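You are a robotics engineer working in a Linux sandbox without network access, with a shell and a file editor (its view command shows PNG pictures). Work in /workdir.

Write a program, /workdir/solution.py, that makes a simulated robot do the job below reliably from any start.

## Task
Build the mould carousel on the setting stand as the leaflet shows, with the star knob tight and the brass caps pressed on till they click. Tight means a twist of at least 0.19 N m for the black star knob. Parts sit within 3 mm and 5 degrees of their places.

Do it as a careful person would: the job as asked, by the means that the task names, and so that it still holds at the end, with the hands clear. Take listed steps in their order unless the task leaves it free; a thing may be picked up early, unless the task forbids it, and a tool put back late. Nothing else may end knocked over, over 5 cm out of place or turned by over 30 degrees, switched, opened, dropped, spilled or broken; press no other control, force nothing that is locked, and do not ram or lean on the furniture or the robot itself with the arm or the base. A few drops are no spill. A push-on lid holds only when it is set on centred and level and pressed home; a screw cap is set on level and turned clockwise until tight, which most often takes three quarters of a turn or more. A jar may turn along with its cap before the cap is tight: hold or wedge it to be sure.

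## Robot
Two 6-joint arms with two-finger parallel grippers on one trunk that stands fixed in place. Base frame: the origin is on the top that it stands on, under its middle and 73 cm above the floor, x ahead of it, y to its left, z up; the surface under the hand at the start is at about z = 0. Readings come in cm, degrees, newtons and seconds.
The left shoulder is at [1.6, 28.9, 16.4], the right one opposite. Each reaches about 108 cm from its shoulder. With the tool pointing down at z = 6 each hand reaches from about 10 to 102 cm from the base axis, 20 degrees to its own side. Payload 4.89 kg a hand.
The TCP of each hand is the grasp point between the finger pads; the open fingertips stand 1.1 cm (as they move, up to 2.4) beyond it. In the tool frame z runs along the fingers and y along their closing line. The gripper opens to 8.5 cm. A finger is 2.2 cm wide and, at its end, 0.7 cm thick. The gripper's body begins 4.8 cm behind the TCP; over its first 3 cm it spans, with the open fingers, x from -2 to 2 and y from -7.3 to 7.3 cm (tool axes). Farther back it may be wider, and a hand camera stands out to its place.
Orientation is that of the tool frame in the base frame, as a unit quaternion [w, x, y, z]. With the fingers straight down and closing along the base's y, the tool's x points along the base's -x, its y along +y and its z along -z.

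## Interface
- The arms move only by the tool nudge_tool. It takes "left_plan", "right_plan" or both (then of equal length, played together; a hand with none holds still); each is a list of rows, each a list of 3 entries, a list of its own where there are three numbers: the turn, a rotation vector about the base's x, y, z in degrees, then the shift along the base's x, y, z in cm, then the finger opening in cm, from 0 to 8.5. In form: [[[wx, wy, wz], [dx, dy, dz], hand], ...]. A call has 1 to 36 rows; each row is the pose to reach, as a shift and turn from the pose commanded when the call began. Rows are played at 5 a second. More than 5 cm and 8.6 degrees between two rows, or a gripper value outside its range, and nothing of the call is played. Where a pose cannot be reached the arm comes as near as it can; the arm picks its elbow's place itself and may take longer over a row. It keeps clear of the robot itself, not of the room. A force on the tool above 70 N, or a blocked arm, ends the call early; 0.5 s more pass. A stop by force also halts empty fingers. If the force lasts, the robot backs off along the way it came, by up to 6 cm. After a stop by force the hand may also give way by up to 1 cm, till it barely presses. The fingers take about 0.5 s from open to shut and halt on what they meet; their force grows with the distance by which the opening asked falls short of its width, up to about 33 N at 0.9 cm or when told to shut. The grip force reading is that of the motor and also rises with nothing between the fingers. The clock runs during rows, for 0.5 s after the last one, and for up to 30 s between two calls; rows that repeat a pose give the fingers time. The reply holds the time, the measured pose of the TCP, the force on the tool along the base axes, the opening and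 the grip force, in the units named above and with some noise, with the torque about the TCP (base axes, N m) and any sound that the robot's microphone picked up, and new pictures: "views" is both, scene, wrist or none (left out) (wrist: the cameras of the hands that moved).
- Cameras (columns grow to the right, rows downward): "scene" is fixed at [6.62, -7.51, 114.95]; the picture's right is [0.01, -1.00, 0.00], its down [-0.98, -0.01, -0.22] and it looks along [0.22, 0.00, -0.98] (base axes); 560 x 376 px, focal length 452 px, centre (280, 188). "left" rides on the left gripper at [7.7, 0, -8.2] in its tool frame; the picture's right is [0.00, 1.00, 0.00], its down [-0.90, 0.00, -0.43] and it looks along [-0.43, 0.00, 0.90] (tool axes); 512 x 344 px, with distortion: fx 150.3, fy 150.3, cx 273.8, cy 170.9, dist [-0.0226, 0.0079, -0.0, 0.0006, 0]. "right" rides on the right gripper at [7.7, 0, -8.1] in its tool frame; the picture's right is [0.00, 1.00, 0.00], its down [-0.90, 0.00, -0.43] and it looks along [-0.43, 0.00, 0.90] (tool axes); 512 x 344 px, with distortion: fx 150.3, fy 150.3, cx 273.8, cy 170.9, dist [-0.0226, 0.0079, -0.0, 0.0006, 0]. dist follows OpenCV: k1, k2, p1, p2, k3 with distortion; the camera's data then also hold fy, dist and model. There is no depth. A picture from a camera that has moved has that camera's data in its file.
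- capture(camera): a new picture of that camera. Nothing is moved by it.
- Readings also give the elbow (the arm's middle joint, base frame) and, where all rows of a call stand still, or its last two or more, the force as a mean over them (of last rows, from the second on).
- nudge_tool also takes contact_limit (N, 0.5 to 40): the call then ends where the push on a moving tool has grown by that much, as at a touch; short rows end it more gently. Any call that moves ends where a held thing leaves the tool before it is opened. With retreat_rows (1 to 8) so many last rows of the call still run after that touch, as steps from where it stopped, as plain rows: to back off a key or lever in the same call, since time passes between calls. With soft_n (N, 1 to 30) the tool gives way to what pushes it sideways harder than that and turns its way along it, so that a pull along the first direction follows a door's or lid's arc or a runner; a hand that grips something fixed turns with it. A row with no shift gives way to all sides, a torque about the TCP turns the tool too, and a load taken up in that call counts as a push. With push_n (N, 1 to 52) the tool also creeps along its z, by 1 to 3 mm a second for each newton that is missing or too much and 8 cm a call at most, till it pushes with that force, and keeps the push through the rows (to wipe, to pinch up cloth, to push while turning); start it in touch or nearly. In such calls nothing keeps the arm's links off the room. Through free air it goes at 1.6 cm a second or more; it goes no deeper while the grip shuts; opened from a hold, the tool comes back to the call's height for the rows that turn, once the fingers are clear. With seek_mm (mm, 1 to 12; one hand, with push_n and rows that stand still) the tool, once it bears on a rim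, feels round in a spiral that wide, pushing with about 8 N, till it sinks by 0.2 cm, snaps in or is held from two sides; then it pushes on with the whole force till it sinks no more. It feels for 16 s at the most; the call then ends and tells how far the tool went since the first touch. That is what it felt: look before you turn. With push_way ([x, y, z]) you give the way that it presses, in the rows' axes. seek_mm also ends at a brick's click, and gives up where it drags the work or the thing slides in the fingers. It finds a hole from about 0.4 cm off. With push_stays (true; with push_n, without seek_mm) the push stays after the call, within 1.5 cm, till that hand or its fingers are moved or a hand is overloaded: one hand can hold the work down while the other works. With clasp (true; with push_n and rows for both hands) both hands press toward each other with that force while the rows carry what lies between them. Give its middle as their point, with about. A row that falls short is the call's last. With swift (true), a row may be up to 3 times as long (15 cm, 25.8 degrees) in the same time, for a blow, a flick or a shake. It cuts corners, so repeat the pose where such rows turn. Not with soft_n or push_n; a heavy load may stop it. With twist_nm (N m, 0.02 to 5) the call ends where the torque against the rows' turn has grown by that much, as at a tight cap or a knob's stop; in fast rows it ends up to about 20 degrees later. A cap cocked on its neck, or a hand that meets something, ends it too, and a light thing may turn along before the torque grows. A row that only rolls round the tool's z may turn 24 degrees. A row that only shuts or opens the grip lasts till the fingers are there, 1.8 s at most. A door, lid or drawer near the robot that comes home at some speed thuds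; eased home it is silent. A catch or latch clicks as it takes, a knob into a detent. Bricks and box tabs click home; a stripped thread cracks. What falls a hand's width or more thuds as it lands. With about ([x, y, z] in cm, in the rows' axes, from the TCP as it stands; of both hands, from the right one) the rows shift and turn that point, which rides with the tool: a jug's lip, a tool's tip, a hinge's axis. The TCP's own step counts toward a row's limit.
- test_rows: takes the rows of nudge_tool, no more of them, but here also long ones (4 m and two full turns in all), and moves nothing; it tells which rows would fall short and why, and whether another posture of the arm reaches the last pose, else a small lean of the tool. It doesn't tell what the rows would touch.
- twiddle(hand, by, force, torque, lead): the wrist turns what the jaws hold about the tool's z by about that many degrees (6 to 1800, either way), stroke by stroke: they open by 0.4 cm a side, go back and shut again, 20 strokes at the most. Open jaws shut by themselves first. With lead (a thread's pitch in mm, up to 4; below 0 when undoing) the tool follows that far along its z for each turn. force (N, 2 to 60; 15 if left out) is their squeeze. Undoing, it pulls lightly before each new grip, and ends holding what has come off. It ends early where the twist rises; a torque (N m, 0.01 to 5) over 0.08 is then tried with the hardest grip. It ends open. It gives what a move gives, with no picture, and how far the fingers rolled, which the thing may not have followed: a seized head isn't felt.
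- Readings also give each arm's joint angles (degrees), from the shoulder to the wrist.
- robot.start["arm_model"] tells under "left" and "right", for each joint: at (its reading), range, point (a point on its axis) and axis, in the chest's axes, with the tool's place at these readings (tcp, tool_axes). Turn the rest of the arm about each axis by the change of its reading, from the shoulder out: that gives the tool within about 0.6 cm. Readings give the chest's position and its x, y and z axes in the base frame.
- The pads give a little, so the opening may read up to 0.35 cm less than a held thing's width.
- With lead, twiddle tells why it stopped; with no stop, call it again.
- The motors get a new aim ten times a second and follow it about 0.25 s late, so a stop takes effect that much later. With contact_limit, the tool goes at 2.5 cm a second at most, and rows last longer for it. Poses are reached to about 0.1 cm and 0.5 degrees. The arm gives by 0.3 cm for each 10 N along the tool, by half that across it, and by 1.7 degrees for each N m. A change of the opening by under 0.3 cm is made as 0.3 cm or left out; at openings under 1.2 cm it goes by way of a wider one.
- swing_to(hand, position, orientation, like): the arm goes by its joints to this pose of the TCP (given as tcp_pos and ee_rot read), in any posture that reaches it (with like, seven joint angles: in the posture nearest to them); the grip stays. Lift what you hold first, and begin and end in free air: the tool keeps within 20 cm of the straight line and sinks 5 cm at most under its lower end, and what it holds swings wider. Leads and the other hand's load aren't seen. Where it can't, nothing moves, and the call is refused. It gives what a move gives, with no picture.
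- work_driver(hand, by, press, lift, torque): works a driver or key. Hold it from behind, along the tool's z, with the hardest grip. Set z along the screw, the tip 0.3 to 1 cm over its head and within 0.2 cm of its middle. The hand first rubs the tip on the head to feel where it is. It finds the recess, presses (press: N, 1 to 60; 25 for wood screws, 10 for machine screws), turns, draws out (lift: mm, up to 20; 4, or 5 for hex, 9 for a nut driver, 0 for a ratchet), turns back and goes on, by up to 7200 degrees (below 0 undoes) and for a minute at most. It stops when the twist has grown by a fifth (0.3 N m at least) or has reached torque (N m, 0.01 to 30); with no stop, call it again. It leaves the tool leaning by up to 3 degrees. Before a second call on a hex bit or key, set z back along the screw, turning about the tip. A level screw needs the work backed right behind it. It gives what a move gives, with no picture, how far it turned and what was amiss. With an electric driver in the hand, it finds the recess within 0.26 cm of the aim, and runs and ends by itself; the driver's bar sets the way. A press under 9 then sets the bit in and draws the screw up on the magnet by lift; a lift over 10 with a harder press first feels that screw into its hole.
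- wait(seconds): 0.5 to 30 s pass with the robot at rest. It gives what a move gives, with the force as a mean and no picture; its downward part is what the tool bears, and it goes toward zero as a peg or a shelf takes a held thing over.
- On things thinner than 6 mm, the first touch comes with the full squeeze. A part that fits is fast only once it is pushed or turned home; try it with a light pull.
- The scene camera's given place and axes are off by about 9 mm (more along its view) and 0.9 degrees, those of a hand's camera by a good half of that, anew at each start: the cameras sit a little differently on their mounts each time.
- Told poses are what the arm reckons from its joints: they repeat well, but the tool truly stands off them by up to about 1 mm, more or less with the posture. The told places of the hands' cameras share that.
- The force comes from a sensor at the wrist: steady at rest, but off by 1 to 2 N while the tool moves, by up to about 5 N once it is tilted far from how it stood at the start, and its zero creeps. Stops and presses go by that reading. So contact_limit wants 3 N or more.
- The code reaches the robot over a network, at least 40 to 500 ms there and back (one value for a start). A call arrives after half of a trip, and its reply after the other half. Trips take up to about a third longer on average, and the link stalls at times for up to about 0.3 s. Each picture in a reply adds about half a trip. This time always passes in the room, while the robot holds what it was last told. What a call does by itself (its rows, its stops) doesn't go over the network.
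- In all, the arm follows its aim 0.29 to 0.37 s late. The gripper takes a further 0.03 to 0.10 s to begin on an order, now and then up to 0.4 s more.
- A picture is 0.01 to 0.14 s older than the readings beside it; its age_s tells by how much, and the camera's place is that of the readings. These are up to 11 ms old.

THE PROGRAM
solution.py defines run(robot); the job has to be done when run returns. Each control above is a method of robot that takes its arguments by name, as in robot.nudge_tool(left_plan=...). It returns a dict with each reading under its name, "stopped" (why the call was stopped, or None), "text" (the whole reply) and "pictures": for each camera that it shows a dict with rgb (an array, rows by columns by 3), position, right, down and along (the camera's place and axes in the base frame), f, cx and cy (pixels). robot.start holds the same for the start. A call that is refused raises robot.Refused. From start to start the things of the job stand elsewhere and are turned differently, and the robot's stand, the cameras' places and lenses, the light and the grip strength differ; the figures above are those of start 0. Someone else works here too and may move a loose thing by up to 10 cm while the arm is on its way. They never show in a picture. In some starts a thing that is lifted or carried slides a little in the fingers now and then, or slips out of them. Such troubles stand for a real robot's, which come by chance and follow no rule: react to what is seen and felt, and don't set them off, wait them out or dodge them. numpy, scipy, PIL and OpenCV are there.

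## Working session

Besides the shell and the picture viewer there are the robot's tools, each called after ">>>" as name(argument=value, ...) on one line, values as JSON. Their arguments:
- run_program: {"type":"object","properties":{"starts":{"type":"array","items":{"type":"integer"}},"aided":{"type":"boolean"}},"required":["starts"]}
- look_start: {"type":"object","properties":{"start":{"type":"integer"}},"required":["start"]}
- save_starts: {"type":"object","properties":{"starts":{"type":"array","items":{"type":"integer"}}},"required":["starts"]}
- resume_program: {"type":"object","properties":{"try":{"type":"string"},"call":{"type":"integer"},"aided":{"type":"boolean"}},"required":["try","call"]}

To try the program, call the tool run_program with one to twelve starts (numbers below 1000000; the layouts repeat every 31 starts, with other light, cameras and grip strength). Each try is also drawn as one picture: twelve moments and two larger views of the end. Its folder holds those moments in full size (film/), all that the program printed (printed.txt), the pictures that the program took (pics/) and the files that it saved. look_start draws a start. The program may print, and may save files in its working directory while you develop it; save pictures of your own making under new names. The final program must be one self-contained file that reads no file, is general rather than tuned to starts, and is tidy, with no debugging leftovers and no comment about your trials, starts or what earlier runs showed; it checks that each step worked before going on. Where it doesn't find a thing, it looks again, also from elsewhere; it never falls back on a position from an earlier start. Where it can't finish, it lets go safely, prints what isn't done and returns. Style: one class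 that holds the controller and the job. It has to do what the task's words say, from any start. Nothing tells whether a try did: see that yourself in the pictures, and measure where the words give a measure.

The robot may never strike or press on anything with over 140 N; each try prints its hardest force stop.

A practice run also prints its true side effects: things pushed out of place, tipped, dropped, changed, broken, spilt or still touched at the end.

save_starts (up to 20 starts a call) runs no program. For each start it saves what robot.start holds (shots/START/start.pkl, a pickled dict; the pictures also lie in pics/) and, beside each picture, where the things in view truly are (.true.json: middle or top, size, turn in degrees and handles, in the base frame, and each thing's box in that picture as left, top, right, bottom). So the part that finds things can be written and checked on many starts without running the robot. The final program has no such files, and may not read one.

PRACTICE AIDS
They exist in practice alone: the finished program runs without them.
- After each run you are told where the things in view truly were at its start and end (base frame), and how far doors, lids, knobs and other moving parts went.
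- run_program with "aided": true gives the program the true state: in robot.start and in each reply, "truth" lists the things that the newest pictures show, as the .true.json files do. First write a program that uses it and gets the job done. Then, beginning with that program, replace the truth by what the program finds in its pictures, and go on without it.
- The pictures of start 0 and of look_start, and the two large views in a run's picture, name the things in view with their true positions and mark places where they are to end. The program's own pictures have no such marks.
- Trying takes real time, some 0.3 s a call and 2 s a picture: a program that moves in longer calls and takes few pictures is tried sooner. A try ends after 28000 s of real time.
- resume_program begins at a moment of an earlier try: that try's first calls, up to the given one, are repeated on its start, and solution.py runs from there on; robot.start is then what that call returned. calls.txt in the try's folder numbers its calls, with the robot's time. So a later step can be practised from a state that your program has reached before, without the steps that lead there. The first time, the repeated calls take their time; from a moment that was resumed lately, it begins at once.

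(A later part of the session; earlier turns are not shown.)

```bash
cd /workdir && cat src/c_kin.py src/d_move.py src/e_pic.py
```

```text
    # ------------------------------------------------------------------ geometry

    @staticmethod
    def turn(rotation_vector):
        return Rotation.from_rotvec(rotation_vector, degrees=True).as_matrix()

    @staticmethod
    def turn_between(before, after):
        return Rotation.from_matrix(after @ before.T).as_rotvec(degrees=True)

    @staticmethod
    def heading(degrees):
        """Level unit vectors in these directions."""
        angle = np.radians(degrees)
        return np.stack([np.cos(angle), np.sin(angle), 0 * angle], -1)

    @staticmethod
    def tool(yaw, pitch=0.0):
        """Tool axes: fingers down, the camera looking toward yaw, leant about the closing line."""
        angles = np.stack(np.broadcast_arrays(yaw, pitch), -1)
        return Rotation.from_euler("ZY", angles, degrees=True).as_matrix() * [-1, 1, -1]

    @staticmethod
    def fingertip(opening):
        """How far the fingertips stand beyond the TCP at this opening."""
        return np.sqrt(5.75 ** 2 - (opening / 2 - 0.55) ** 2) - 3.3

    @staticmethod
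    def arm_shape(hand, joints):
        """TCP, tool axes and covering spheres (x, y, z, r) of an arm for rows of joint angles."""
        pan, lift, elbow_bend, pitch, yaw, roll = np.atleast_2d(joints).T[..., None]
        ahead = np.hstack([np.cos(pan), np.sin(pan), 0 * pan])
        inward = np.cross(UP, ahead)

        def leaning(angle):
            return np.sin(angle) * ahead + np.cos(angle) * UP

        shoulder = SHOULDER + 0 * ahead
        elbow = shoulder + UPPER_ARM * leaning(lift)
        wrist = elbow + FOREARM * leaning(lift + elbow_bend)
        droop = lift + elbow_bend - pitch
        link = leaning(droop + np.pi / 2)
        z = np.cos(yaw) * inward - np.sin(yaw) * leaning(droop)
        x = -np.cos(roll) * link - np.sin(roll) * np.cross(z, link)
        knee = wrist + WRIST_OFFSET * inward
        head = knee + WRIST_LINK * link
        capsules = [(shoulder - 14 * UP, shoulder - 13 * UP, 7.6, 1),
                    (shoulder - 7 * UP, shoulder + 2 * UP, 6.2, 3),
                    (shoulder + 7 * inward, shoulder + 15.8 * inward, 6.2, 3),
                    (shoulder + 13.8 * inward, elbow + 13.8 * inward, 5.3, 11),
                    (elbow + 2.7 * inward, elbow + 14.7 * inward, 5.8, 3),
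                    (elbow + 0.7 * inward, wrist + 0.7 * inward, 4.3, 11),
                    (wrist - 1.3 * inward, wrist + 12.7 * inward, 4.4, 4),
                    (knee - link, head + link, 4.4, 4),
                    (head - 2 * z, head + 11 * z, 4.4, 5)]
        centres = np.concatenate([a[:, None] + np.linspace(0, 1, n)[:, None] * (b - a)[:, None]
                                  for a, b, _, n in capsules], 1) * MIRROR[hand]
        radii = np.concatenate([[r] * n for _, _, r, n in capsules])
        spheres = np.dstack([centres, np.broadcast_to(radii, centres.shape[:2])])
        tcp, x, z = (v * MIRROR[hand] for v in (head + TOOL_LENGTH * z, x, z))
        return tcp, np.stack([x, np.cross(z, x), z], 2), spheres

    @staticmethod
    def joints_for(hand, tcp, axes):
        """Joint angles for rows of poses; a row is NaN where the pose is out of reach."""
        x, z = (np.reshape(axes, (-1, 3, 3))[:, :, k] * MIRROR[hand] for k in (0, 2))
        head = np.atleast_2d(tcp) * MIRROR[hand] - TOOL_LENGTH * z - SHOULDER

        def dot(a, b):
            return (a * b).sum(1)

        with np.errstate(invalid="ignore"):
            pan = np.arctan2(head[:, 1], head[:, 0]) - np.arcsin(WRIST_OFFSET / np.hypot(*head.T[:2]))
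            ahead = np.stack([np.cos(pan), np.sin(pan), 0 * pan], 1)
            yaw = np.arccos(dot(z, np.cross(UP, ahead)))
            droop = np.arctan2(-dot(z, ahead), -z[:, 2])
            link = np.cos(droop)[:, None] * ahead - np.sin(droop)[:, None] * UP
            out, high = dot(head - WRIST_LINK * link, ahead), (head - WRIST_LINK * link)[:, 2]
            bend = np.arccos((out ** 2 + high ** 2 - UPPER_ARM ** 2 - FOREARM ** 2)
                             / (2 * UPPER_ARM * FOREARM))
            lift = np.arctan2(out, high) - np.arctan2(FOREARM * np.sin(bend),
                                                      UPPER_ARM + FOREARM * np.cos(bend))
            roll = np.arctan2(-dot(x, np.cross(z, link)), -dot(x, link))
        joints = np.stack([pan, lift, bend, lift + bend - droop, yaw, roll], 1)
        joints[~((joints > JOINT_RANGE[:, 0]) & (joints < JOINT_RANGE[:, 1])).all(1)] = np.nan
        return joints

    @classmethod
    def hand_spheres(cls, opening):
        """Spheres (x, y, z, r) in the tool frame that cover the gripper and its camera."""
        tip, half = cls.fingertip(opening), opening / 2
        side = [(x, half + 0.38, tip - h, 0.45) for x in (-0.7, 0, 0.7) for h in (0.4, 1.1, 1.8)]
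        side += [(x, half + y, tip - h, r) for x in (-0.55, 0.55)
                 for y, h, r in ((0.7, 2.7, 0.85), (1.1, 3.8, 1.0), (2.2, 5.1, 1.1))]
        side += [(0, 5.6, -6.6, 1.7), (0, 5.6, -8.8, 1.7), (0, half / 2 + 1.2, -6.2, 2.0)]
        middle = [(0, 0, -6.8, 2.0), (0, 0, -10.2, 4.0), (8.2, 0, -9.3, 3.1), (5, 0, -12.5, 2.3)]
        return np.vstack([side, np.array(side) * [1, -1, 1, 1], middle])

    # ------------------------------------------------------------------ keeping clear

    def room_distance(self, points):
        """Distance of points to the walls and the leaflet."""
        distance = np.minimum(self.back_wall - points[..., 0], points[..., 1] - self.side_wall)
        if self.leaflet is None:
            return distance
        local = (points - self.leaflet.place) @ self.turn(self.leaflet.yaw * UP)
        slope = np.radians(LEAFLET_SLOPE)
        beyond = np.stack([local[..., 2] * np.cos(slope) - local[..., 0] * np.sin(slope),
                           np.abs(local[..., 1]) - LEAFLET_WIDTH / 2], -1)
        above = local[..., 2] - LEAFLET_LENGTH * np.sin(slope)
        beyond[..., 0] = np.maximum(beyond[..., 0], above)
        outside = np.linalg.norm(np.maximum(beyond, 0), axis=-1)
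        return np.minimum(distance, outside + np.minimum(beyond.max(-1), 0) + 0.3)

    def things_distance(self, points, ignore=()):
        """Distance of points to what stands on the table; before the survey, to all it might be."""
        if self.clutter is None:
            return points[..., 2] - UNSURVEYED_HEIGHT
        distance = np.minimum(self.clutter.query(points, distance_upper_bound=12)[0], 12) - 0.7
        for x, y, radius, top in self.posts(ignore):
            aside = np.hypot(points[..., 0] - x, points[..., 1] - y) - radius
            above = points[..., 2] - top
            gap = np.hypot(np.maximum(aside, 0), np.maximum(above, 0))
            distance = np.minimum(distance, gap + np.minimum(np.maximum(aside, above), 0))
        return distance

    def clearance(self, hand, joints, opening, ignore=(), load=None, other=PARKED):
        """Room to spare, beyond the least margins, for rows of joint angles (-99: out of reach)."""
        joints = np.atleast_2d(joints)
        result = np.full(len(joints), -99.0)
        reached = np.isfinite(joints).all(1)
        if not reached.any():
            return result
        tcp, axes, arm = self.arm_shape(hand, joints[reached])

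        def placed(spheres, origin, frame):
            centres = origin[:, None] + np.einsum("nij,kj->nki", frame, spheres[:, :3])
            return np.dstack([centres, np.broadcast_to(spheres[:, 3], centres.shape[:2])])

        def apart(a, b):
            between = np.linalg.norm(a[:, :, None, :3] - b[:, None, :, :3], axis=-1)
            return (between - a[:, :, None, 3] - b[:, None, :, 3]).min((1, 2))

        shape = self.hand_spheres(opening)
        gripper = placed(shape if load is None else np.vstack([shape, load]), tcp, axes)
        other_tcp, other_axes, other_arm = self.arm_shape(self.other(hand), other)
        neighbour = np.hstack([other_arm, placed(self.hand_spheres(8.5), other_tcp, other_axes), MAST[None]])
        moving, front = np.hstack([arm[:, 4:], gripper]), np.hstack([arm[:, 32:], gripper])
        solid = gripper[:, :len(shape)]
        bulky = solid[:, shape[:, 3] > 1]
        result[reached] = np.min([
            (self.room_distance(moving[..., :3]) - moving[..., 3]).min(1) - WALL_MARGIN,
            (self.things_distance(front[..., :3], ignore) - front[..., 3]).min(1) - THING_MARGIN,
            (bulky[..., 2] - bulky[..., 3]).min(1) - THING_MARGIN,
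            apart(moving, neighbour) - ROBOT_MARGIN,
            apart(front[:, 4:], arm[:, :18]) - OWN_MARGIN,
            apart(solid, arm[:, 21:33]) - OWN_MARGIN], 0)
        return result

    def route(self, hand, goal):
        """Joint waypoints of a free way to the goal, by a lazily checked roadmap."""
        start = self.joints(hand)
        load = self.load_spheres(hand)

        def room(joints):
            return self.clearance(hand, joints, self.opening[hand], load=load,
                                  other=self.joints(self.other(hand)))

        tcp, axes, _ = self.arm_shape(hand, [start, goal])
        lifts = np.array([2, 5, 9, 14, 20, 30])[:, None] * UP
        nodes = [self.joints_for(hand, tcp[k] + lifts, axes[k]) for k in (0, 1)]
        for k in (0, 1):
            spread = self.random.normal(0, 1, (40, 3)) * self.random.uniform(2, 14, (40, 1))
            spread[:, 2] = np.abs(spread[:, 2])
            nodes.append(self.joints_for(hand, tcp[k] + spread, axes[k]))
        between = start + self.random.uniform(0, 1, (30, 1)) * (goal - start)
        between[:, :3] += self.random.normal(0, 0.35, (30, 3))
        between[:, 3] = between[:, 1] + between[:, 2]
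        inside = ((between > JOINT_RANGE[:, 0]) & (between < JOINT_RANGE[:, 1])).all(1)
        nodes = np.vstack([start, goal, *nodes, between[inside]])
        spare = np.minimum(room(nodes), TRAVEL_MARGIN)
        keep = (spare > min(spare[:2].min(), TRAVEL_MARGIN - 0.01)) | (np.arange(len(nodes)) < 2)
        nodes, spare = nodes[keep], spare[keep]
        places = self.arm_shape(hand, nodes)[0]
        cost = (np.linalg.norm(places[:, None] - places, axis=2) + 3
                + np.linalg.norm((nodes[:, None] - nodes) * [20, 20, 20, 10, 10, 5], axis=2))
        checked = set()
        for _ in range(400):
            before = shortest_path(cost, indices=0, return_predecessors=True)[1]
            if before[1] < 0:
                break
            way = [1]
            while way[-1]:
                way.append(before[way[-1]])
            for a, b in zip(way, way[1:]):
                if (a, b) in checked:
                    continue
                share = np.linspace(0, 1, int(cost[a, b] / 2) + 4)
                gone = np.linalg.norm(places[a] - places[b]) * share
                need = np.minimum(np.minimum(spare[a] + 0.2 * gone, spare[b] + 0.2 * gone[::-1]),
                                  TRAVEL_MARGIN if min(a, b) > 1 else max(spare[a], spare[b]))
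                if (room(nodes[a] + share[:, None] * (nodes[b] - nodes[a])) < need - 0.25).any():
                    cost[a, b] = cost[b, a] = np.inf
                    break
                checked.add((a, b))
            else:
                return nodes[way[::-1]]
        raise Setback(f"no free way for the {hand} arm")

    # ------------------------------------------------------------------ moving

    @staticmethod
    def other(hand):
        return HANDS[1 - HANDS.index(hand)]

    def pose(self, hand):
        w, x, y, z = self.readings[hand + "_ee_rot"]
        return np.array(self.readings[hand + "_tcp_pos"]), Rotation.from_quat([x, y, z, w]).as_matrix()

    def joints(self, hand):
        return np.radians(np.delete(self.readings[hand + "_joint angles"], 2))

    def play(self, hand, rows, **options):
        """Plays rows of (turn, shift) with the hand's present opening."""
        plan = [[[float(v) for v in turn], [float(v) for v in shift], float(self.opening[hand])]
                for turn, shift in rows]
        try:
            self.readings = self.robot.nudge_tool(**{hand + "_plan": plan}, views="none", **options)
        except self.robot.Refused as refusal:
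            raise Setback(f"a move was refused: {refusal}") from refusal
        if self.readings.get("heard"):
            self.sounds.append(self.readings["heard"])
        return self.readings

    def slide(self, hand, shift, turn=(0, 0, 0), step=4.0, rest=1, **options):
        """Moves straight by this shift and turn, in rows no longer than step."""
        count = int(np.ceil(max(np.linalg.norm(shift) / step, np.linalg.norm(turn) / 8, 1)))
        count = min(count, 36 - rest)
        shares = np.minimum(np.arange(1, count + rest + 1) / count, 1)
        return self.play(hand, [(np.multiply(turn, s), np.multiply(shift, s)) for s in shares], **options)

    def go(self, hand, tcp, axes, within=0.25, step=4.0):
        """Moves straight to a pose near by and corrects until it is reached."""
        for _ in range(4):
            now, now_axes = self.pose(hand)
            shift, turn = tcp - now, self.turn_between(now_axes, axes)
            if np.linalg.norm(shift) < within and np.linalg.norm(turn) < 0.2 + 3 * within:
                return
            if self.slide(hand, shift, turn, step)["stopped"]:
                raise Setback(self.readings["stopped"])
        if np.linalg.norm(tcp - self.pose(hand)[0]) > 0.3:
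            raise Setback(f"the {hand} hand fell short of its pose")

    def follow(self, hand, waypoints):
        """Drives along joint waypoints, in as few calls as the row limits allow."""
        poses = []
        for a, b in zip(waypoints, waypoints[1:]):
            tcp, axes, _ = self.arm_shape(hand, np.linspace(a, b, 30))
            stride = np.linalg.norm(np.diff(tcp, axis=0), axis=1).max() / 4.4
            swing = max(np.linalg.norm(self.turn_between(*pair)) for pair in zip(axes, axes[1:])) / 7.8
            count = int(29 * max(stride, swing)) + 1
            shares = np.minimum(np.arange(1, count + 2) / count, 1)
            poses += zip(*self.arm_shape(hand, a + shares[:, None] * (b - a))[:2])
        while poses:
            now, now_axes = self.pose(hand)
            rows = []
            while poses and len(rows) < 36 and (not rows or np.linalg.norm(rows[-1][0]) < 150):
                tcp, axes = poses.pop(0)
                rows.append((self.turn_between(now_axes, axes), tcp - now))
            if self.play(hand, rows)["stopped"]:
                raise Setback(self.readings["stopped"])
            now, now_axes = self.pose(hand)
            if np.linalg.norm(tcp - now) > 0.55 or np.linalg.norm(self.turn_between(now_axes, axes)) > 2:
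                raise Setback(f"the {hand} arm fell short on its way")

    def parked(self, hand):
        return np.abs(self.joints(hand) - PARKED)[:5].max() < 0.05

    def park(self, hand):
        if not self.parked(hand):
            self.follow(hand, self.route(hand, np.append(PARKED[:5], self.joints(hand)[5] / 2)))

    def travel(self, hand, tcp, axes):
        """Goes to a pose by a free way, with the other arm parked."""
        goal = self.joints_for(hand, tcp, axes)[0]
        if not np.isfinite(goal).all():
            raise Setback(f"a pose is out of the {hand} arm's reach")
        self.park(self.other(hand))
        self.follow(hand, self.route(hand, goal))

    def push(self, hand, force, **options):
        """Creeps along the fingers till the tool pushes with this force."""
        return self.play(hand, [((0, 0, 0), (0, 0, 0))] * (3 if options else 12), push_n=force, **options)

    def set_fingers(self, hand, opening):
        self.opening[hand] = float(np.clip(opening, 0, 8.5))
        self.slide(hand, (0, 0, 0))

    def go_and_look(self, hand, target, yaw, height):
        """Brings the camera over a spot, as near to the wanted view as it can get; takes a picture."""
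        yaws = yaw + np.arange(-180, 180, 20.0)
        offsets = np.vstack([np.zeros(3)] + [r * self.heading(np.arange(0, 360, 45.0)) for r in (5, 10, 17, 26)])
        yaws, offsets = np.repeat(yaws, len(offsets)), np.tile(offsets, (len(yaws), 1))
        order = np.argsort(np.linalg.norm(offsets, axis=1) + 0.15 * np.abs(yaws - yaw))
        places = np.append(target[:2], height) + offsets
        for some in np.array_split(order, 12):
            joints = self.joints_for(hand, places[some], self.tool(yaws[some]))
            free = some[self.clearance(hand, joints, self.opening[hand]) > 1]
            if len(free):
                self.travel(hand, places[free[0]], self.tool(yaws[free[0]]))
                return self.take_picture(hand)
        return None

    # ------------------------------------------------------------------ pictures

    def take_picture(self, hand):
        return self.prepare(hand, self.robot.capture(camera=hand)["pictures"][hand])

    def prepare(self, camera, data):
        """Wraps a picture with its lens data and its colours measured against the table's."""
        left, _, right = np.linalg.svd(np.stack([data["right"], data["down"], data["along"]], 1))
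        picture = SimpleNamespace(
            camera=camera, rgb=data["rgb"], told_place=np.array(data["position"], float),
            told_axes=left @ right, focal=np.array([data["f"], data.get("fy", data["f"])]),
            centre=np.array([data["cx"], data["cy"]]) - 0.5, dist=np.array(data.get("dist", np.zeros(5)), float))
        level = np.log(cv2.GaussianBlur(picture.rgb.astype(np.float32), (0, 0), 1.0) + 4)
        green, blue = level[..., 1] - (level[..., 0] + level[..., 2]) / 2, level[..., 2] - level[..., 0]
        lit = level[..., 1] > np.log(28)
        if camera not in self.table_tint:
            counts, greens, blues = np.histogram2d(green[lit], blue[lit], (60, 70), ((-0.2, 0.4), (-0.5, 0.9)))
            counts = ndimage.gaussian_filter(counts, 1)
            peaks = np.argwhere((counts == ndimage.maximum_filter(counts, 5)) & (counts > 6e-4 * lit.sum()))
            self.table_tint[camera] = greens[peaks[-1, 0]] + 0.005, blues[peaks[-1, 1]] + 0.01
        picture.green, picture.blue = green - self.table_tint[camera][0], blue - self.table_tint[camera][1]
        picture.table = ((np.abs(picture.green) < 0.055) & (np.abs(picture.blue) < 0.11)
                         & (level[..., 1] > np.log(18)))
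        picture.tone = np.sqrt(cv2.GaussianBlur(picture.rgb.astype(np.float32), (0, 0), 0.5) + 1)
        picture.clear = self.past_fingers(picture, self.readings[camera + "_gripper_width"])
        return picture

    def past_fingers(self, picture, opening):
        """The pixels that the gripper does not cover."""
        covered = np.ones(picture.rgb.shape[:2], np.uint8)
        covered[3:-3, 3:-3] = 0
        tip, half = self.fingertip(opening), opening / 2
        blocks = [(1.3, half - 0.2, half + 1.3, tip + 0.3, tip - 3.8),
                  (1.6, half + 0.3, half + 3.4, tip - 3.3, -6), (2.0, 0, 7.3, -4.0, -6)]
        lean = self.turn([0, -25.5, 0]) @ [[0, -1, 0], [1, 0, 0], [0, 0, 1]]
        mount = self.mount[picture.camera]
        lens = SimpleNamespace(**{**vars(picture), "told_place": LENS, "told_axes": lean})
        for deep, inner, outer, front, back in blocks:
            for side in (-1, 1):
                corners = np.array([[x, side * y, z] for x in (-deep, deep)
                                    for y in (inner, outer) for z in (front, back)])
                pixels = self.project(lens, corners, mount)
                cv2.fillConvexPoly(covered, cv2.convexHull(pixels[pixels[:, 0] > -999].astype(np.int32)), 1)
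        return covered == 0

    def camera_pose(self, picture, mount=None):
        mount = self.mount[picture.camera] if mount is None else mount
        return picture.told_place + picture.told_axes @ mount[:3], picture.told_axes @ self.turn(mount[3:])

    def project(self, picture, points, mount=None):
        """Pixels (column, row) of points; far off the picture for points beside or behind the lens."""
        place, axes = self.camera_pose(picture, mount)
        local = (points - place) @ axes
        depth = np.maximum(local[..., 2], 0.3 * np.linalg.norm(local, axis=-1) + 1e-6)
        x, y = local[..., 0] / depth, local[..., 1] / depth
        k1, k2, p1, p2, k3 = picture.dist
        r2 = x * x + y * y
        gain = 1 + r2 * (k1 + r2 * (k2 + r2 * k3))
        bent = np.stack([x * gain + 2 * p1 * x * y + p2 * (r2 + 2 * x * x),
                         y * gain + 2 * p2 * x * y + p1 * (r2 + 2 * y * y)], -1)
        return np.where((depth == local[..., 2])[..., None], bent * picture.focal + picture.centre, -999)

    def back_project(self, picture, pixels, height):
        """The points at this height that these pixels show."""
        place, axes = self.camera_pose(picture)
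        flat = ((np.reshape(pixels, (-1, 1, 2)) - picture.centre) / picture.focal).astype(float)
        flat = cv2.undistortPoints(flat, np.eye(3), picture.dist)[:, 0]
        rays = np.column_stack([flat, np.ones(len(flat))]) @ axes.T
        return place + rays * (height - place[2]) / np.minimum(rays[:, 2:], -1e-3)

    @staticmethod
    def sample(image, pixels, outside=0.0):
        """The image's values at these pixels."""
        flat = np.reshape(pixels, (-1, 2)).astype(np.float32)
        padded = np.resize(flat, (len(flat) // 1024 + 1, 1024, 2))
        values = cv2.remap(np.asarray(image, np.float32), padded, None, cv2.INTER_LINEAR,
                           borderValue=(outside,) * 4)
        return values.reshape(-1, *image.shape[2:])[:len(flat)].reshape(pixels.shape[:-1] + image.shape[2:])

    def find_walls(self, pictures):
        """The walls stand at the far and the right edge of the table."""
        xs, ys = np.arange(0, 110, 0.25), np.arange(-130, 20, 0.25)
        ground = np.stack(np.broadcast_arrays(xs[:, None], ys, 0), -1)
        seen = np.zeros(ground.shape[:2], bool)
        for picture in pictures:
            table = ndimage.binary_opening(picture.table, np.ones((5, 5)))
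            place = self.camera_pose(picture)[0]
            near = np.linalg.norm(ground[..., :2] - place[:2], axis=-1) < 1.3 * place[2]
            seen |= near & (self.sample(table, self.project(picture, ground)) > 0.5)
        regions = ndimage.label(seen)[0]
        seen = regions == 1 + np.bincount(regions.ravel())[1:].argmax()
        self.back_wall = xs[np.flatnonzero(seen.sum(1) > 30)[-1]]
        self.side_wall = ys[np.flatnonzero(seen.sum(0) > 60)[0]]
```

```bash
cd /workdir && cat src/f_see.py
```

```text
    # ------------------------------------------------------------------ outlines

    @classmethod
    @cache
    def outline(cls, kind):
        """Points, tangents (anticlockwise from above) and roles of a thing's edges, in its own frame."""
        def loop(radius, z, role, count, centre=np.zeros(3), dip=0.0):
            angles = np.arange(count) * 360 / count + np.array([[0], [0.01]])
            radii = radius - dip * (1 - np.cos(np.radians(6 * angles))) / 2
            here, onward = centre + z * UP + radii[..., None] * cls.heading(angles)
            return here, onward - here, np.full(count, role)

        def polygon(corners, role, count):
            shares = np.linspace(0.04, 0.96, count)[:, None]
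            sides = list(zip(corners, np.roll(corners, -1, 0)))
            return (np.vstack([a + shares * (b - a) for a, b in sides]),
                    np.repeat([b - a for a, b in sides], count, 0), np.full(4 * count, role))

        part = PARTS.get(kind)
        if kind == "leaflet":
            slope = np.radians(LEAFLET_SLOPE)
            rise = LEAFLET_LENGTH * np.array([np.cos(slope), 0, np.sin(slope)])
            half = np.array([0, LEAFLET_WIDTH / 2, 0])
            loops = [polygon(np.array([half, -half, rise - half, rise + half]), MARK, 30)]
        elif kind == "stand":
            corners = part.foot * cls.heading(np.arange(45, 360, 90.0))
            loops = [polygon(corners + part.height * UP, TOP_EDGE, 14), polygon(corners, BOTTOM_EDGE, 7),
                     loop(DISC_RADIUS, DISC_TOP, MARK, 48)]
        elif kind == "plate":
            loops = [loop(part.top, part.height, TOP_EDGE, 72), loop(part.foot, 0, BOTTOM_EDGE, 24),
                     loop(0.95, HUB_HEIGHT, MARK, 16)]
            loops += [loop(0.33, part.height, MARK, 8, INDEX_CIRCLE * cls.heading(a)) for a in FIFTHS + 36]
        elif kind == "knob":
            loops = [loop(part.top, KNOB_RIM, TOP_EDGE, 72, dip=KNOB_DIP),
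                     loop(part.foot, KNOB_UNDERSIDE, BOTTOM_EDGE, 72, dip=KNOB_DIP)]
        else:
            loops = [loop(part.top, CAP_RIM if kind == "cap" else part.height, TOP_EDGE, 48),
                     loop(part.foot - 0.06, 0.08, BOTTOM_EDGE, 32)]
            if part.bore:
                loops.append(loop(part.bore, part.height, MARK, 24 if part.bore > 0.5 else 12))
        points, tangents, roles = (np.concatenate(column) for column in zip(*loops))
        return points, tangents / np.linalg.norm(tangents, axis=1, keepdims=True), roles

    def trace(self, picture, kind, place, axes):
        """The visible edges of a thing at this pose: own points, pixels, outward normals, silhouette."""
        own, tangents, roles = self.outline(kind)
        if kind == "plate":
            feet = PIN_CIRCLE * self.heading(FIFTHS)
            flank = np.cross(UP, (self.camera_pose(picture)[0] - place) @ axes - feet)
            flank *= PIN_RADIUS / np.linalg.norm(flank, axis=1, keepdims=True)
            rods = np.vstack([feet + side * flank + z * UP for side in (-1, 1) for z in np.arange(0.8, 5, 0.6)])
            own, tangents = np.vstack([own, rods]), np.vstack([tangents, 0 * rods + UP])
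            roles = np.append(roles, np.full(len(rods), MARK))
        points = place + own @ axes.T
        pixels = self.project(picture, points)
        along = self.project(picture, points + 0.01 * tangents @ axes.T) - pixels
        normals = along[:, ::-1] * [-1, 1] / (np.linalg.norm(along, axis=1, keepdims=True) + 1e-9)
        part = PARTS.get(kind)
        flare = (part.foot - part.top) / part.height if kind == "cup" else 0.0
        outward = (np.cross(tangents, UP) + flare * UP) @ axes.T
        facing = (outward * (self.camera_pose(picture)[0] - points)).sum(1) > 0
        shown = (self.sample(picture.clear, pixels) > 0.5) & (facing | (roles != BOTTOM_EDGE))
        silhouette = np.where(facing, roles == BOTTOM_EDGE, roles == TOP_EDGE)
        return SimpleNamespace(own=own[shown], pixels=pixels[shown], normals=normals[shown],
                               silhouette=silhouette[shown], roles=roles[shown],
                               share=shown.sum() / (facing | (roles != BOTTOM_EDGE)).sum())

    def edge_strength(self, picture, pixels, normals, reach=0.7):
        """How sharply the colour changes across these edge points, from 0 to 1."""
        inner, outer = (self.sample(picture.tone, pixels + side * reach * normals) for side in (-1, 1))
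        step = np.linalg.norm(inner - outer, axis=-1)
        return step / (step + 2.0)

    def fit(self, pictures, kind, place, axes, moves):
        """The pose near the given one whose outline lies best on the pictures' edges.

        Each row of moves is a shift and a turn: the largest change that is tried in that way.
        """
        moves = np.array(moves, float)
        ticks = {1: 21, 2: 11, 3: 9, 4: 7}[len(moves)]
        grid = np.stack(np.meshgrid(*[np.linspace(-1, 1, ticks)] * len(moves)), -1).reshape(-1, len(moves))
        for _ in range(9):
            changes = grid @ moves
            places, frames = place + changes[:, :3], self.turn(changes[:, 3:]) @ axes
            score, widest = -1e-6 * np.abs(grid).sum(1), 0.0
            for picture in pictures:
                edges = self.trace(picture, kind, place, axes)
                if len(edges.own) < 8:
                    continue
                pixels = self.project(picture, places[:, None] + edges.own @ frames.transpose(0, 2, 1))
                across = np.abs(((pixels - edges.pixels) * edges.normals).sum(-1))
                stride = np.median(across.max(0)) / (ticks - 1)
                score += self.edge_strength(picture, pixels, edges.normals, np.clip(stride, 0.7, 6)).sum(1)
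                widest = max(widest, stride)
            place, axes = places[score.argmax()], frames[score.argmax()]
            if widest < 0.04:
                break
            moves *= 2.8 / (ticks - 1)
        return place, axes

    def fit_standing(self, pictures, kind, place, yaw, span, swing=0.0):
        """Place and yaw of an upright thing, searched within span and swing."""
        moves = [[span, 0, 0, 0, 0, 0], [0, span, 0, 0, 0, 0]] + ([[0, 0, 0, 0, 0, swing]] if swing else [])
        place, axes = self.fit(pictures, kind, place, self.turn(yaw * UP), moves)
        return place, np.degrees(np.arctan2(axes[1, 0], axes[0, 0]))

    @staticmethod
    def coloured(picture, kind):
        low_green, high_green, low_blue, high_blue = PARTS[kind].colour
        return ((picture.green > low_green) & (picture.green < high_green)
                & (picture.blue > low_blue) & (picture.blue < high_blue))

    def looks_like(self, picture, kind, place, yaw, expected=False):
        """Whether the picture shows a thing of this kind standing here; an expected one may be hemmed in."""
        part, axes = PARTS[kind], self.turn(yaw * UP)
        edges = self.trace(picture, kind, place, axes)
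        if edges.share < (0.6 if expected else 0.8):
            return False
        pixels, normals = edges.pixels[edges.silhouette], edges.normals[edges.silhouette]
        colour = self.coloured(picture, kind)
        band = max(2.8, 0.3 * picture.focal[0] / np.linalg.norm(place - self.camera_pose(picture)[0]))
        face = place + part.height * UP + (part.top + part.bore) / 2 * self.heading(np.arange(0, 360, 20.0))
        face = self.project(picture, face)
        middle = self.project(picture, place + part.height * UP + 0.1 * self.heading(FIFTHS))
        bright = picture.tone.mean(2)
        hole = np.log(np.median(self.sample(bright, face)) / self.sample(bright, middle).mean())
        shade = np.log(np.median(self.sample(bright, pixels - 1.5 * normals))
                       / np.median(self.sample(bright, pixels + 2 * band * normals)))
        around = pixels + band * normals
        if not (self.sample(colour, face).mean() > (0.5 if expected else 0.7)
                and self.sample(colour, pixels - 1.5 * normals).mean() > (0.35 if expected else 0.5)
                and self.sample(picture.table, around).mean() > (0.25 if expected else 0.55)
                and self.sample(colour, around).mean() < (0.6 if expected else 0.3)
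                and np.median(self.edge_strength(picture, pixels, normals)) > 0.17):
            return False
        if kind == "knob":
            lobed = self.match(picture, kind, place, axes, TOP_EDGE) - self.match(
                picture, kind, place, self.turn((yaw + 30) * UP), TOP_EDGE)
            return shade < -0.08 and hole < 0.08 and lobed > 0.075
        if part.bore:
            dark = hole > 0.04 or kind == "collar" or self.sample(colour, middle).mean() < 0.6
            return dark and self.match(picture, kind, place, axes, MARK) > 0.2
        return {"plate": shade > 0.05, "stand": shade < 0.05}.get(kind, True)

    def match(self, picture, kind, place, axes, role):
        """The mean strength of the picture's edges under these edges of a thing."""
        edges = self.trace(picture, kind, place, axes)
        strength = self.edge_strength(picture, edges.pixels, edges.normals)[edges.roles == role]
        return strength.mean() if len(strength) else 0.0

    def spot(self, picture, kinds):
        """The things of these kinds that the picture shows standing on the table."""
        lens, cell = self.camera_pose(picture)[0], 0.25
        reach = min(1.2 * lens[2] + 10, 50)
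        xs = np.arange(max(lens[0] - reach, -8), min(lens[0] + reach, self.back_wall + 3), cell)
        ys = np.arange(max(lens[1] - reach, self.side_wall - 3), lens[1] + reach, cell)
        found = []
        for kind in kinds:
            part = PARTS[kind]
            ground = np.stack(np.broadcast_arrays(xs[:, None], ys, 0.65 * part.height), -1)
            colour = self.sample(self.coloured(picture, kind) & picture.clear, self.project(picture, ground))
            radius = part.top + 0.7 if kind == "stand" else (part.foot + part.top) / 2
            half = int((radius + 1.2) / cell)
            away = cell * np.hypot(*np.mgrid[-half:half + 1, -half:half + 1])
            body = (away < 0.9 * radius) & (away > max(part.bore if part.height < 2 else 0, radius - 2.5))
            around = (away > radius + 0.4) & (away < radius + 1.2)
            response = cv2.filter2D(colour, -1, body / body.sum() - around / around.sum(),
                                    borderType=cv2.BORDER_CONSTANT)
            peaks = (response == ndimage.maximum_filter(response, 15)) & (response > 0.4)
            known = [thing.place for thing in self.loose if thing.kind == kind and thing.votes > 1]
            for index, place in enumerate(known + list(ground[peaks] * [1, 1, 0])):
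                if (np.linalg.norm(place[:2] - lens[:2]) > reach - 4 or self.hidden(picture, place, kind)
                        or any(one.kind == kind and np.linalg.norm(one.place - place) < 2 for one in found)):
                    continue
                settled, yaw = self.settle(picture, kind, place)
                expected = index < len(known) and np.linalg.norm(settled - place) < 0.6
                if self.looks_like(picture, kind, settled, yaw, expected):
                    found.append(SimpleNamespace(kind=kind, place=settled, yaw=yaw, picture=picture,
                                                 distance=np.linalg.norm(settled - lens)))
        return found

    def settle(self, picture, kind, place):
        """Place and yaw of a thing that the picture shows about here."""
        span = 0.5 + 0.15 * PARTS[kind].height
        if kind == "plate":
            place = self.fit_standing([picture], kind, place, 0.0, 1.5)[0]
        if kind not in ("plate", "knob", "stand"):
            return self.fit_standing([picture], kind, place, 0.0, span)
        period = {"plate": 72, "knob": 60, "stand": 90}[kind]
        if kind == "plate":
            axes = self.fit([picture], kind, place, np.eye(3), [[0, 0, 0, 0, 0, period / 2]])[1]
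            return self.fit_standing([picture], kind, place, np.degrees(np.arctan2(axes[1, 0], axes[0, 0])), 0.2, 3)
        return self.fit_standing([picture], kind, place, 0.0, span + 0.6 * (kind == "stand"), period / 2)

    def hidden(self, picture, place, kind):
        """Whether the leaflet or the carousel is between the camera and this place."""
        lens = self.camera_pose(picture)[0]
        sight = np.linspace(place + PARTS[kind].height * UP, lens, 60)
        if self.leaflet is not None and (self.room_distance(sight) < 0).any():
            return True
        if self.stand is None:
            return False
        return any(((np.hypot(sight[:, 0] - x, sight[:, 1] - y) < radius) & (sight[:, 2] < top)).any()
                   for x, y, radius, top in self.posts(self.loose) if radius > 1 and top > 1)
```

```bash
cd /workdir && cat src/g_world.py
```

```text
    # ------------------------------------------------------------------ what stands where

    @staticmethod
    def group(sightings, within):
        """Sorts sightings into lists that each show one thing, the nearest sighting first."""
        groups = []
        for sighting in sorted(sightings, key=lambda one: one.distance):
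            for group in groups:
                if group[0].kind == sighting.kind and np.linalg.norm(group[0].place - sighting.place) < within:
                    group.append(sighting)
                    break
            else:
                groups.append([sighting])
        return groups

    def calibrate(self, hand, sightings):
        """Finds how a camera sits on its mount, from the same parts seen in many of its pictures."""
        sightings = [one for one in sightings if one.picture.camera == hand]
        for within in (2.6, 1.2, 0.6):
            for one in sightings:
                one.pixel = self.project(one.picture, one.place + PARTS[one.kind].height * UP)
            groups = [group for group in self.group(sightings, within)
                      if len(group) > 1 and PARTS[group[0].kind].bore]
            heights = [PARTS[group[0].kind].height for group in groups]

            def misfit(values):
                tops = np.column_stack([values[6:].reshape(-1, 2), heights])
                return np.concatenate([0.3 * values[:6]] + [
                    self.project(one.picture, top, values[:6]) - one.pixel
                    for group, top in zip(groups, tops) for one in group])

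            first = np.concatenate([self.mount[hand]] + [group[0].place[:2] for group in groups])
            self.mount[hand] = least_squares(misfit, first, loss="cauchy", f_scale=within / 3, max_nfev=20).x[:6]
            for one in sightings:
                place = self.back_project(one.picture, one.pixel, PARTS[one.kind].height)[0] * [1, 1, 0]
                one.place = self.fit_standing([one.picture], one.kind, place, one.yaw, 0.25)[0]

    def find_leaflet(self, pictures):
        """Place and yaw of the leaflet that leans behind the stand, or None."""
        slope = np.radians(LEAFLET_SLOPE)
        rise = np.array([np.cos(slope), 0, np.sin(slope)])
        half = LEAFLET_WIDTH / 2
        rim = np.array([[0, y, 0] for y in np.linspace(-half + 1, half - 1, 12)]
                       + [length * rise + [0, y, 0] for y in (-half, half) for length in np.arange(2, 24, 4)])
        inward = np.array([rise] * 12 + [[0, 1, 0]] * 6 + [[0, -1, 0]] * 6)
        x, y, yaw = (v.ravel() for v in np.meshgrid(
            np.arange(6, 30, 1.0), np.arange(-16, 17, 1.0), np.arange(-15, 16, 3.0)))
        places, frames = self.stand.place + np.column_stack([x, y, 0 * x]), self.turn(yaw[:, None] * UP)
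        score = 0.0
        for picture in pictures:
            paper = ~picture.table & picture.clear & (picture.tone.mean(2) > np.median(picture.tone))
            inner, outer = (self.project(picture, places[:, None] + (rim + side * inward) @ frames.transpose(0, 2, 1))
                            for side in (1.0, -1.0))
            score += (self.sample(paper, inner) * self.sample(picture.table, outer)).sum(1)
        if score.max() < 20:
            return None
        place, yaw = self.fit_standing(pictures, "leaflet", places[score.argmax()], yaw[score.argmax()], 1.0, 3.0)
        return SimpleNamespace(place=place, yaw=yaw)

    def carve(self, picture):
        """Strikes out the space through which the picture shows the bare table."""
        points = self.unseen_origin + np.argwhere(self.unseen)
        bare = ndimage.binary_closing(picture.table, np.ones((2, 2))) & picture.clear
        gap = self.sample(ndimage.distance_transform_edt(bare), self.project(picture, points))
        spread = picture.focal[0] / np.linalg.norm(points - self.camera_pose(picture)[0], axis=1)
        self.unseen[self.unseen] = gap < 1 + 0.45 * spread

    def map_clutter(self):
        """Whatever may stand on the table and is neither a part nor the stand, the leaflet or the robot."""
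        points = self.unseen_origin + np.argwhere(np.logical_and.accumulate(self.unseen, axis=2))
        known = [(*SHOULDER[:2] * MIRROR[hand][:2], 15) for hand in HANDS] + [(0, 0, 11)]
        known += [(*thing.place[:2], PARTS[thing.kind].foot + 1.8) for thing in self.loose + [self.stand]]
        keep = self.room_distance(points * [1, 1, 0]) > 2.5
        for x, y, radius in known:
            keep &= np.hypot(points[:, 0] - x, points[:, 1] - y) > radius
        self.clutter = cKDTree(np.vstack([points[keep], -99 * UP]))

    def posts(self, ignore=()):
        """Upright cylinders (x, y, radius, top) that cover the stand and the parts."""
        x, y, _ = self.stand.place
        posts = [(x, y, PARTS["stand"].foot, PARTS["stand"].height), (x, y, DISC_RADIUS, DISC_TOP),
                 (x, y, SPINDLE_RADIUS, SPINDLE_TOP), (x, y, 0.4, STUD_TOP),
                 (*(self.stand.place + INDEX_CIRCLE * self.heading(self.stand.index))[:2], 0.25, INDEX_TOP)]
        for thing in self.loose + self.fitted:
            if any(thing is other for other in ignore):
                continue
            part, (x, y, z) = PARTS[thing.kind], thing.place
            posts.append((x, y, part.foot, z + part.height * (0.5 if thing.kind == "cup" else 1)))
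            if thing.kind == "cup":
                posts.append((x, y, (part.foot + part.top) / 2, z + part.height))
            if thing.kind == "plate":
                posts.append((x, y, HUB_RADIUS, z + HUB_HEIGHT))
                posts += [(*pin[:2], PIN_RADIUS, z + PIN_HEIGHT) for pin in self.pins(thing)]
        return posts

    def pins(self, plate):
        return plate.place + PIN_CIRCLE * self.heading(plate.yaw + FIFTHS)

    def notice(self, picture, kinds=tuple(COUNTS)):
        """Brings the list of loose parts up to date with a picture; gives the parts that it shows."""
        shown = []
        for sighting in self.spot(picture, kinds):
            near = [thing for thing in self.loose if thing.kind == sighting.kind
                    and np.linalg.norm(thing.place - sighting.place) < PARTS[thing.kind].foot]
            thing = near[0] if near else SimpleNamespace(kind=sighting.kind, votes=0, distance=99.0)
            if not near:
                self.loose.append(thing)
            if (sighting.distance < max(thing.distance, 22)
                    or np.linalg.norm(thing.place - sighting.place) > 0.025 * sighting.distance):
                thing.place, thing.yaw, thing.distance = sighting.place, sighting.yaw, sighting.distance
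            thing.votes += 2 if sighting.distance < 27 else 1
            shown.append(thing)
        self.loose = [thing for thing in self.loose
                      if any(thing is other for other in shown) or not self.gone(picture, thing)]
        return shown

    def gone(self, picture, thing):
        """Whether the picture shows bare table where this part stood."""
        part = PARTS[thing.kind]
        face = thing.place + part.height * UP + (part.top + part.bore) / 2 * self.heading(np.arange(0, 360, 20.0))
        return self.sample(picture.table & picture.clear, self.project(picture, face)).mean() > 0.6

    def find_index_pin(self, pictures):
        """The direction from the spindle to the red pin, which stands square to the stand's foot."""
        angles = self.stand.yaw + np.arange(0, 360, 45.0)
        points = (self.stand.place + INDEX_CIRCLE * self.heading(angles)[:, None]
                  + np.linspace(DISC_TOP + 0.4, INDEX_TOP - 0.2, 5)[:, None] * UP)
        redness = sum(self.sample(-(picture.green + picture.blue / 2) * picture.clear,
                                  self.project(picture, points)).mean(1) for picture in pictures)
        return angles[redness.argmax()]

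    def gather(self, sightings):
        """Takes the stand and the loose parts from the sightings of many pictures."""
        things = [SimpleNamespace(kind=group[0].kind, place=np.median([one.place for one in group[:5]], 0),
                                  yaw=group[0].yaw, distance=group[0].distance, votes=len(group))
                  for group in self.group(sightings, 1.5)]
        things.sort(key=lambda thing: -thing.votes)
        self.loose = []
        for thing in things:
            if thing.kind == "stand":
                self.stand = self.stand or SimpleNamespace(**vars(thing), index=0.0)
            elif thing.votes > 1 or self.missing(thing.kind) > 0:
                if all(np.linalg.norm(thing.place - other.place) > 2.2 for other in self.loose):
                    self.loose.append(thing)

    def missing(self, kind):
        return COUNTS[kind] - sum(thing.kind == kind for thing in self.loose + self.fitted)

    def survey(self):
        """Looks over the whole table from above, then at the stand from close by with each hand."""
        pictures = [self.prepare(hand, self.robot.start["pictures"][hand]) for hand in HANDS]
        self.find_walls(pictures)
        for hand, x, from_wall, yaw in SURVEY_VIEWS:
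            y = self.side_wall + from_wall if from_wall else SHOULDER[1] + 14
            pictures.append(self.go_and_look(hand, [x, y], yaw, UNSURVEYED_HEIGHT + 5))
        pictures = [picture for picture in pictures if picture]
        sightings = [one for picture in pictures[2:] for one in self.spot(picture, PARTS)]
        for hand in HANDS:
            self.calibrate(hand, sightings)
        self.gather(sightings)
        if self.stand is None:
            raise Setback("the setting stand was not found")
        self.find_walls(pictures)
        self.leaflet = self.find_leaflet(pictures[2:])
        self.unseen_origin = np.array([-5, self.side_wall + 1, 0.6])
        self.unseen = np.ones((int(self.back_wall + 5), int(90 - self.side_wall), int(UNSURVEYED_HEIGHT)), bool)
        for picture in pictures:
            self.carve(picture)
        self.map_clutter()
        close = {}
        for hand in HANDS:
            close[hand] = self.circle_stand(hand, STUD_TOP + 6)
            sightings += [one for picture in close[hand] for one in self.spot(picture, COUNTS)]
            self.calibrate(hand, sightings)
        self.gather(sightings)
        for hand in HANDS:
            self.spindle[hand], self.stand.yaw = self.fit_standing(
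                close[hand], "stand", self.stand.place, self.stand.yaw, 0.6, 3.0)
        self.stand.place = np.mean(list(self.spindle.values()), 0)
        self.stand.index = self.find_index_pin(close["left"] + close["right"])

    def circle_stand(self, hand, height):
        """Pictures of the stand from three sides, so that the camera's errors cancel."""
        pictures = [self.go_and_look(hand, self.stand.place, yaw, height) for yaw in (-120, 0, 120)]
        return [picture for picture in pictures if picture]

    def look_round(self, picture):
        """Brings the map of the table up to date with a picture; gives the parts that it shows."""
        shown = self.notice(picture, [kind for kind in COUNTS
                                      if sum(thing.kind == kind for thing in self.fitted) < COUNTS[kind]])
        self.carve(picture)
        self.map_clutter()
        return shown

    def search(self, kind, near):
        """Looks for a part of this kind round a place, then ever farther from it, until one more is known."""
        def known():
            return sum(thing.kind == kind and thing.votes > 0 for thing in self.loose)

        before = known()
        xs, ys = np.arange(12, self.back_wall, 24), np.arange(self.side_wall + 12, self.stand.place[1] + 55, 24)
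        spots = np.stack(np.meshgrid(xs, ys), -1).reshape(-1, 2)
        spots = spots[np.argsort(np.linalg.norm(spots - near[:2], axis=1))]
        for index, spot in enumerate([near[:2]] * 3 + list(spots)):
            reach = {hand: np.linalg.norm(spot - (SHOULDER * MIRROR[hand])[:2]) for hand in HANDS}
            hand = min(HANDS, key=lambda one: abs(reach[one] - 55) + 12 * self.parked(one))
            picture = self.go_and_look(hand, spot, 120.0 * index + self.random.uniform(0, 60), 21)
            if picture:
                self.look_round(picture)
            if known() > before or self.missing(kind) <= 0 < known():
                return
```

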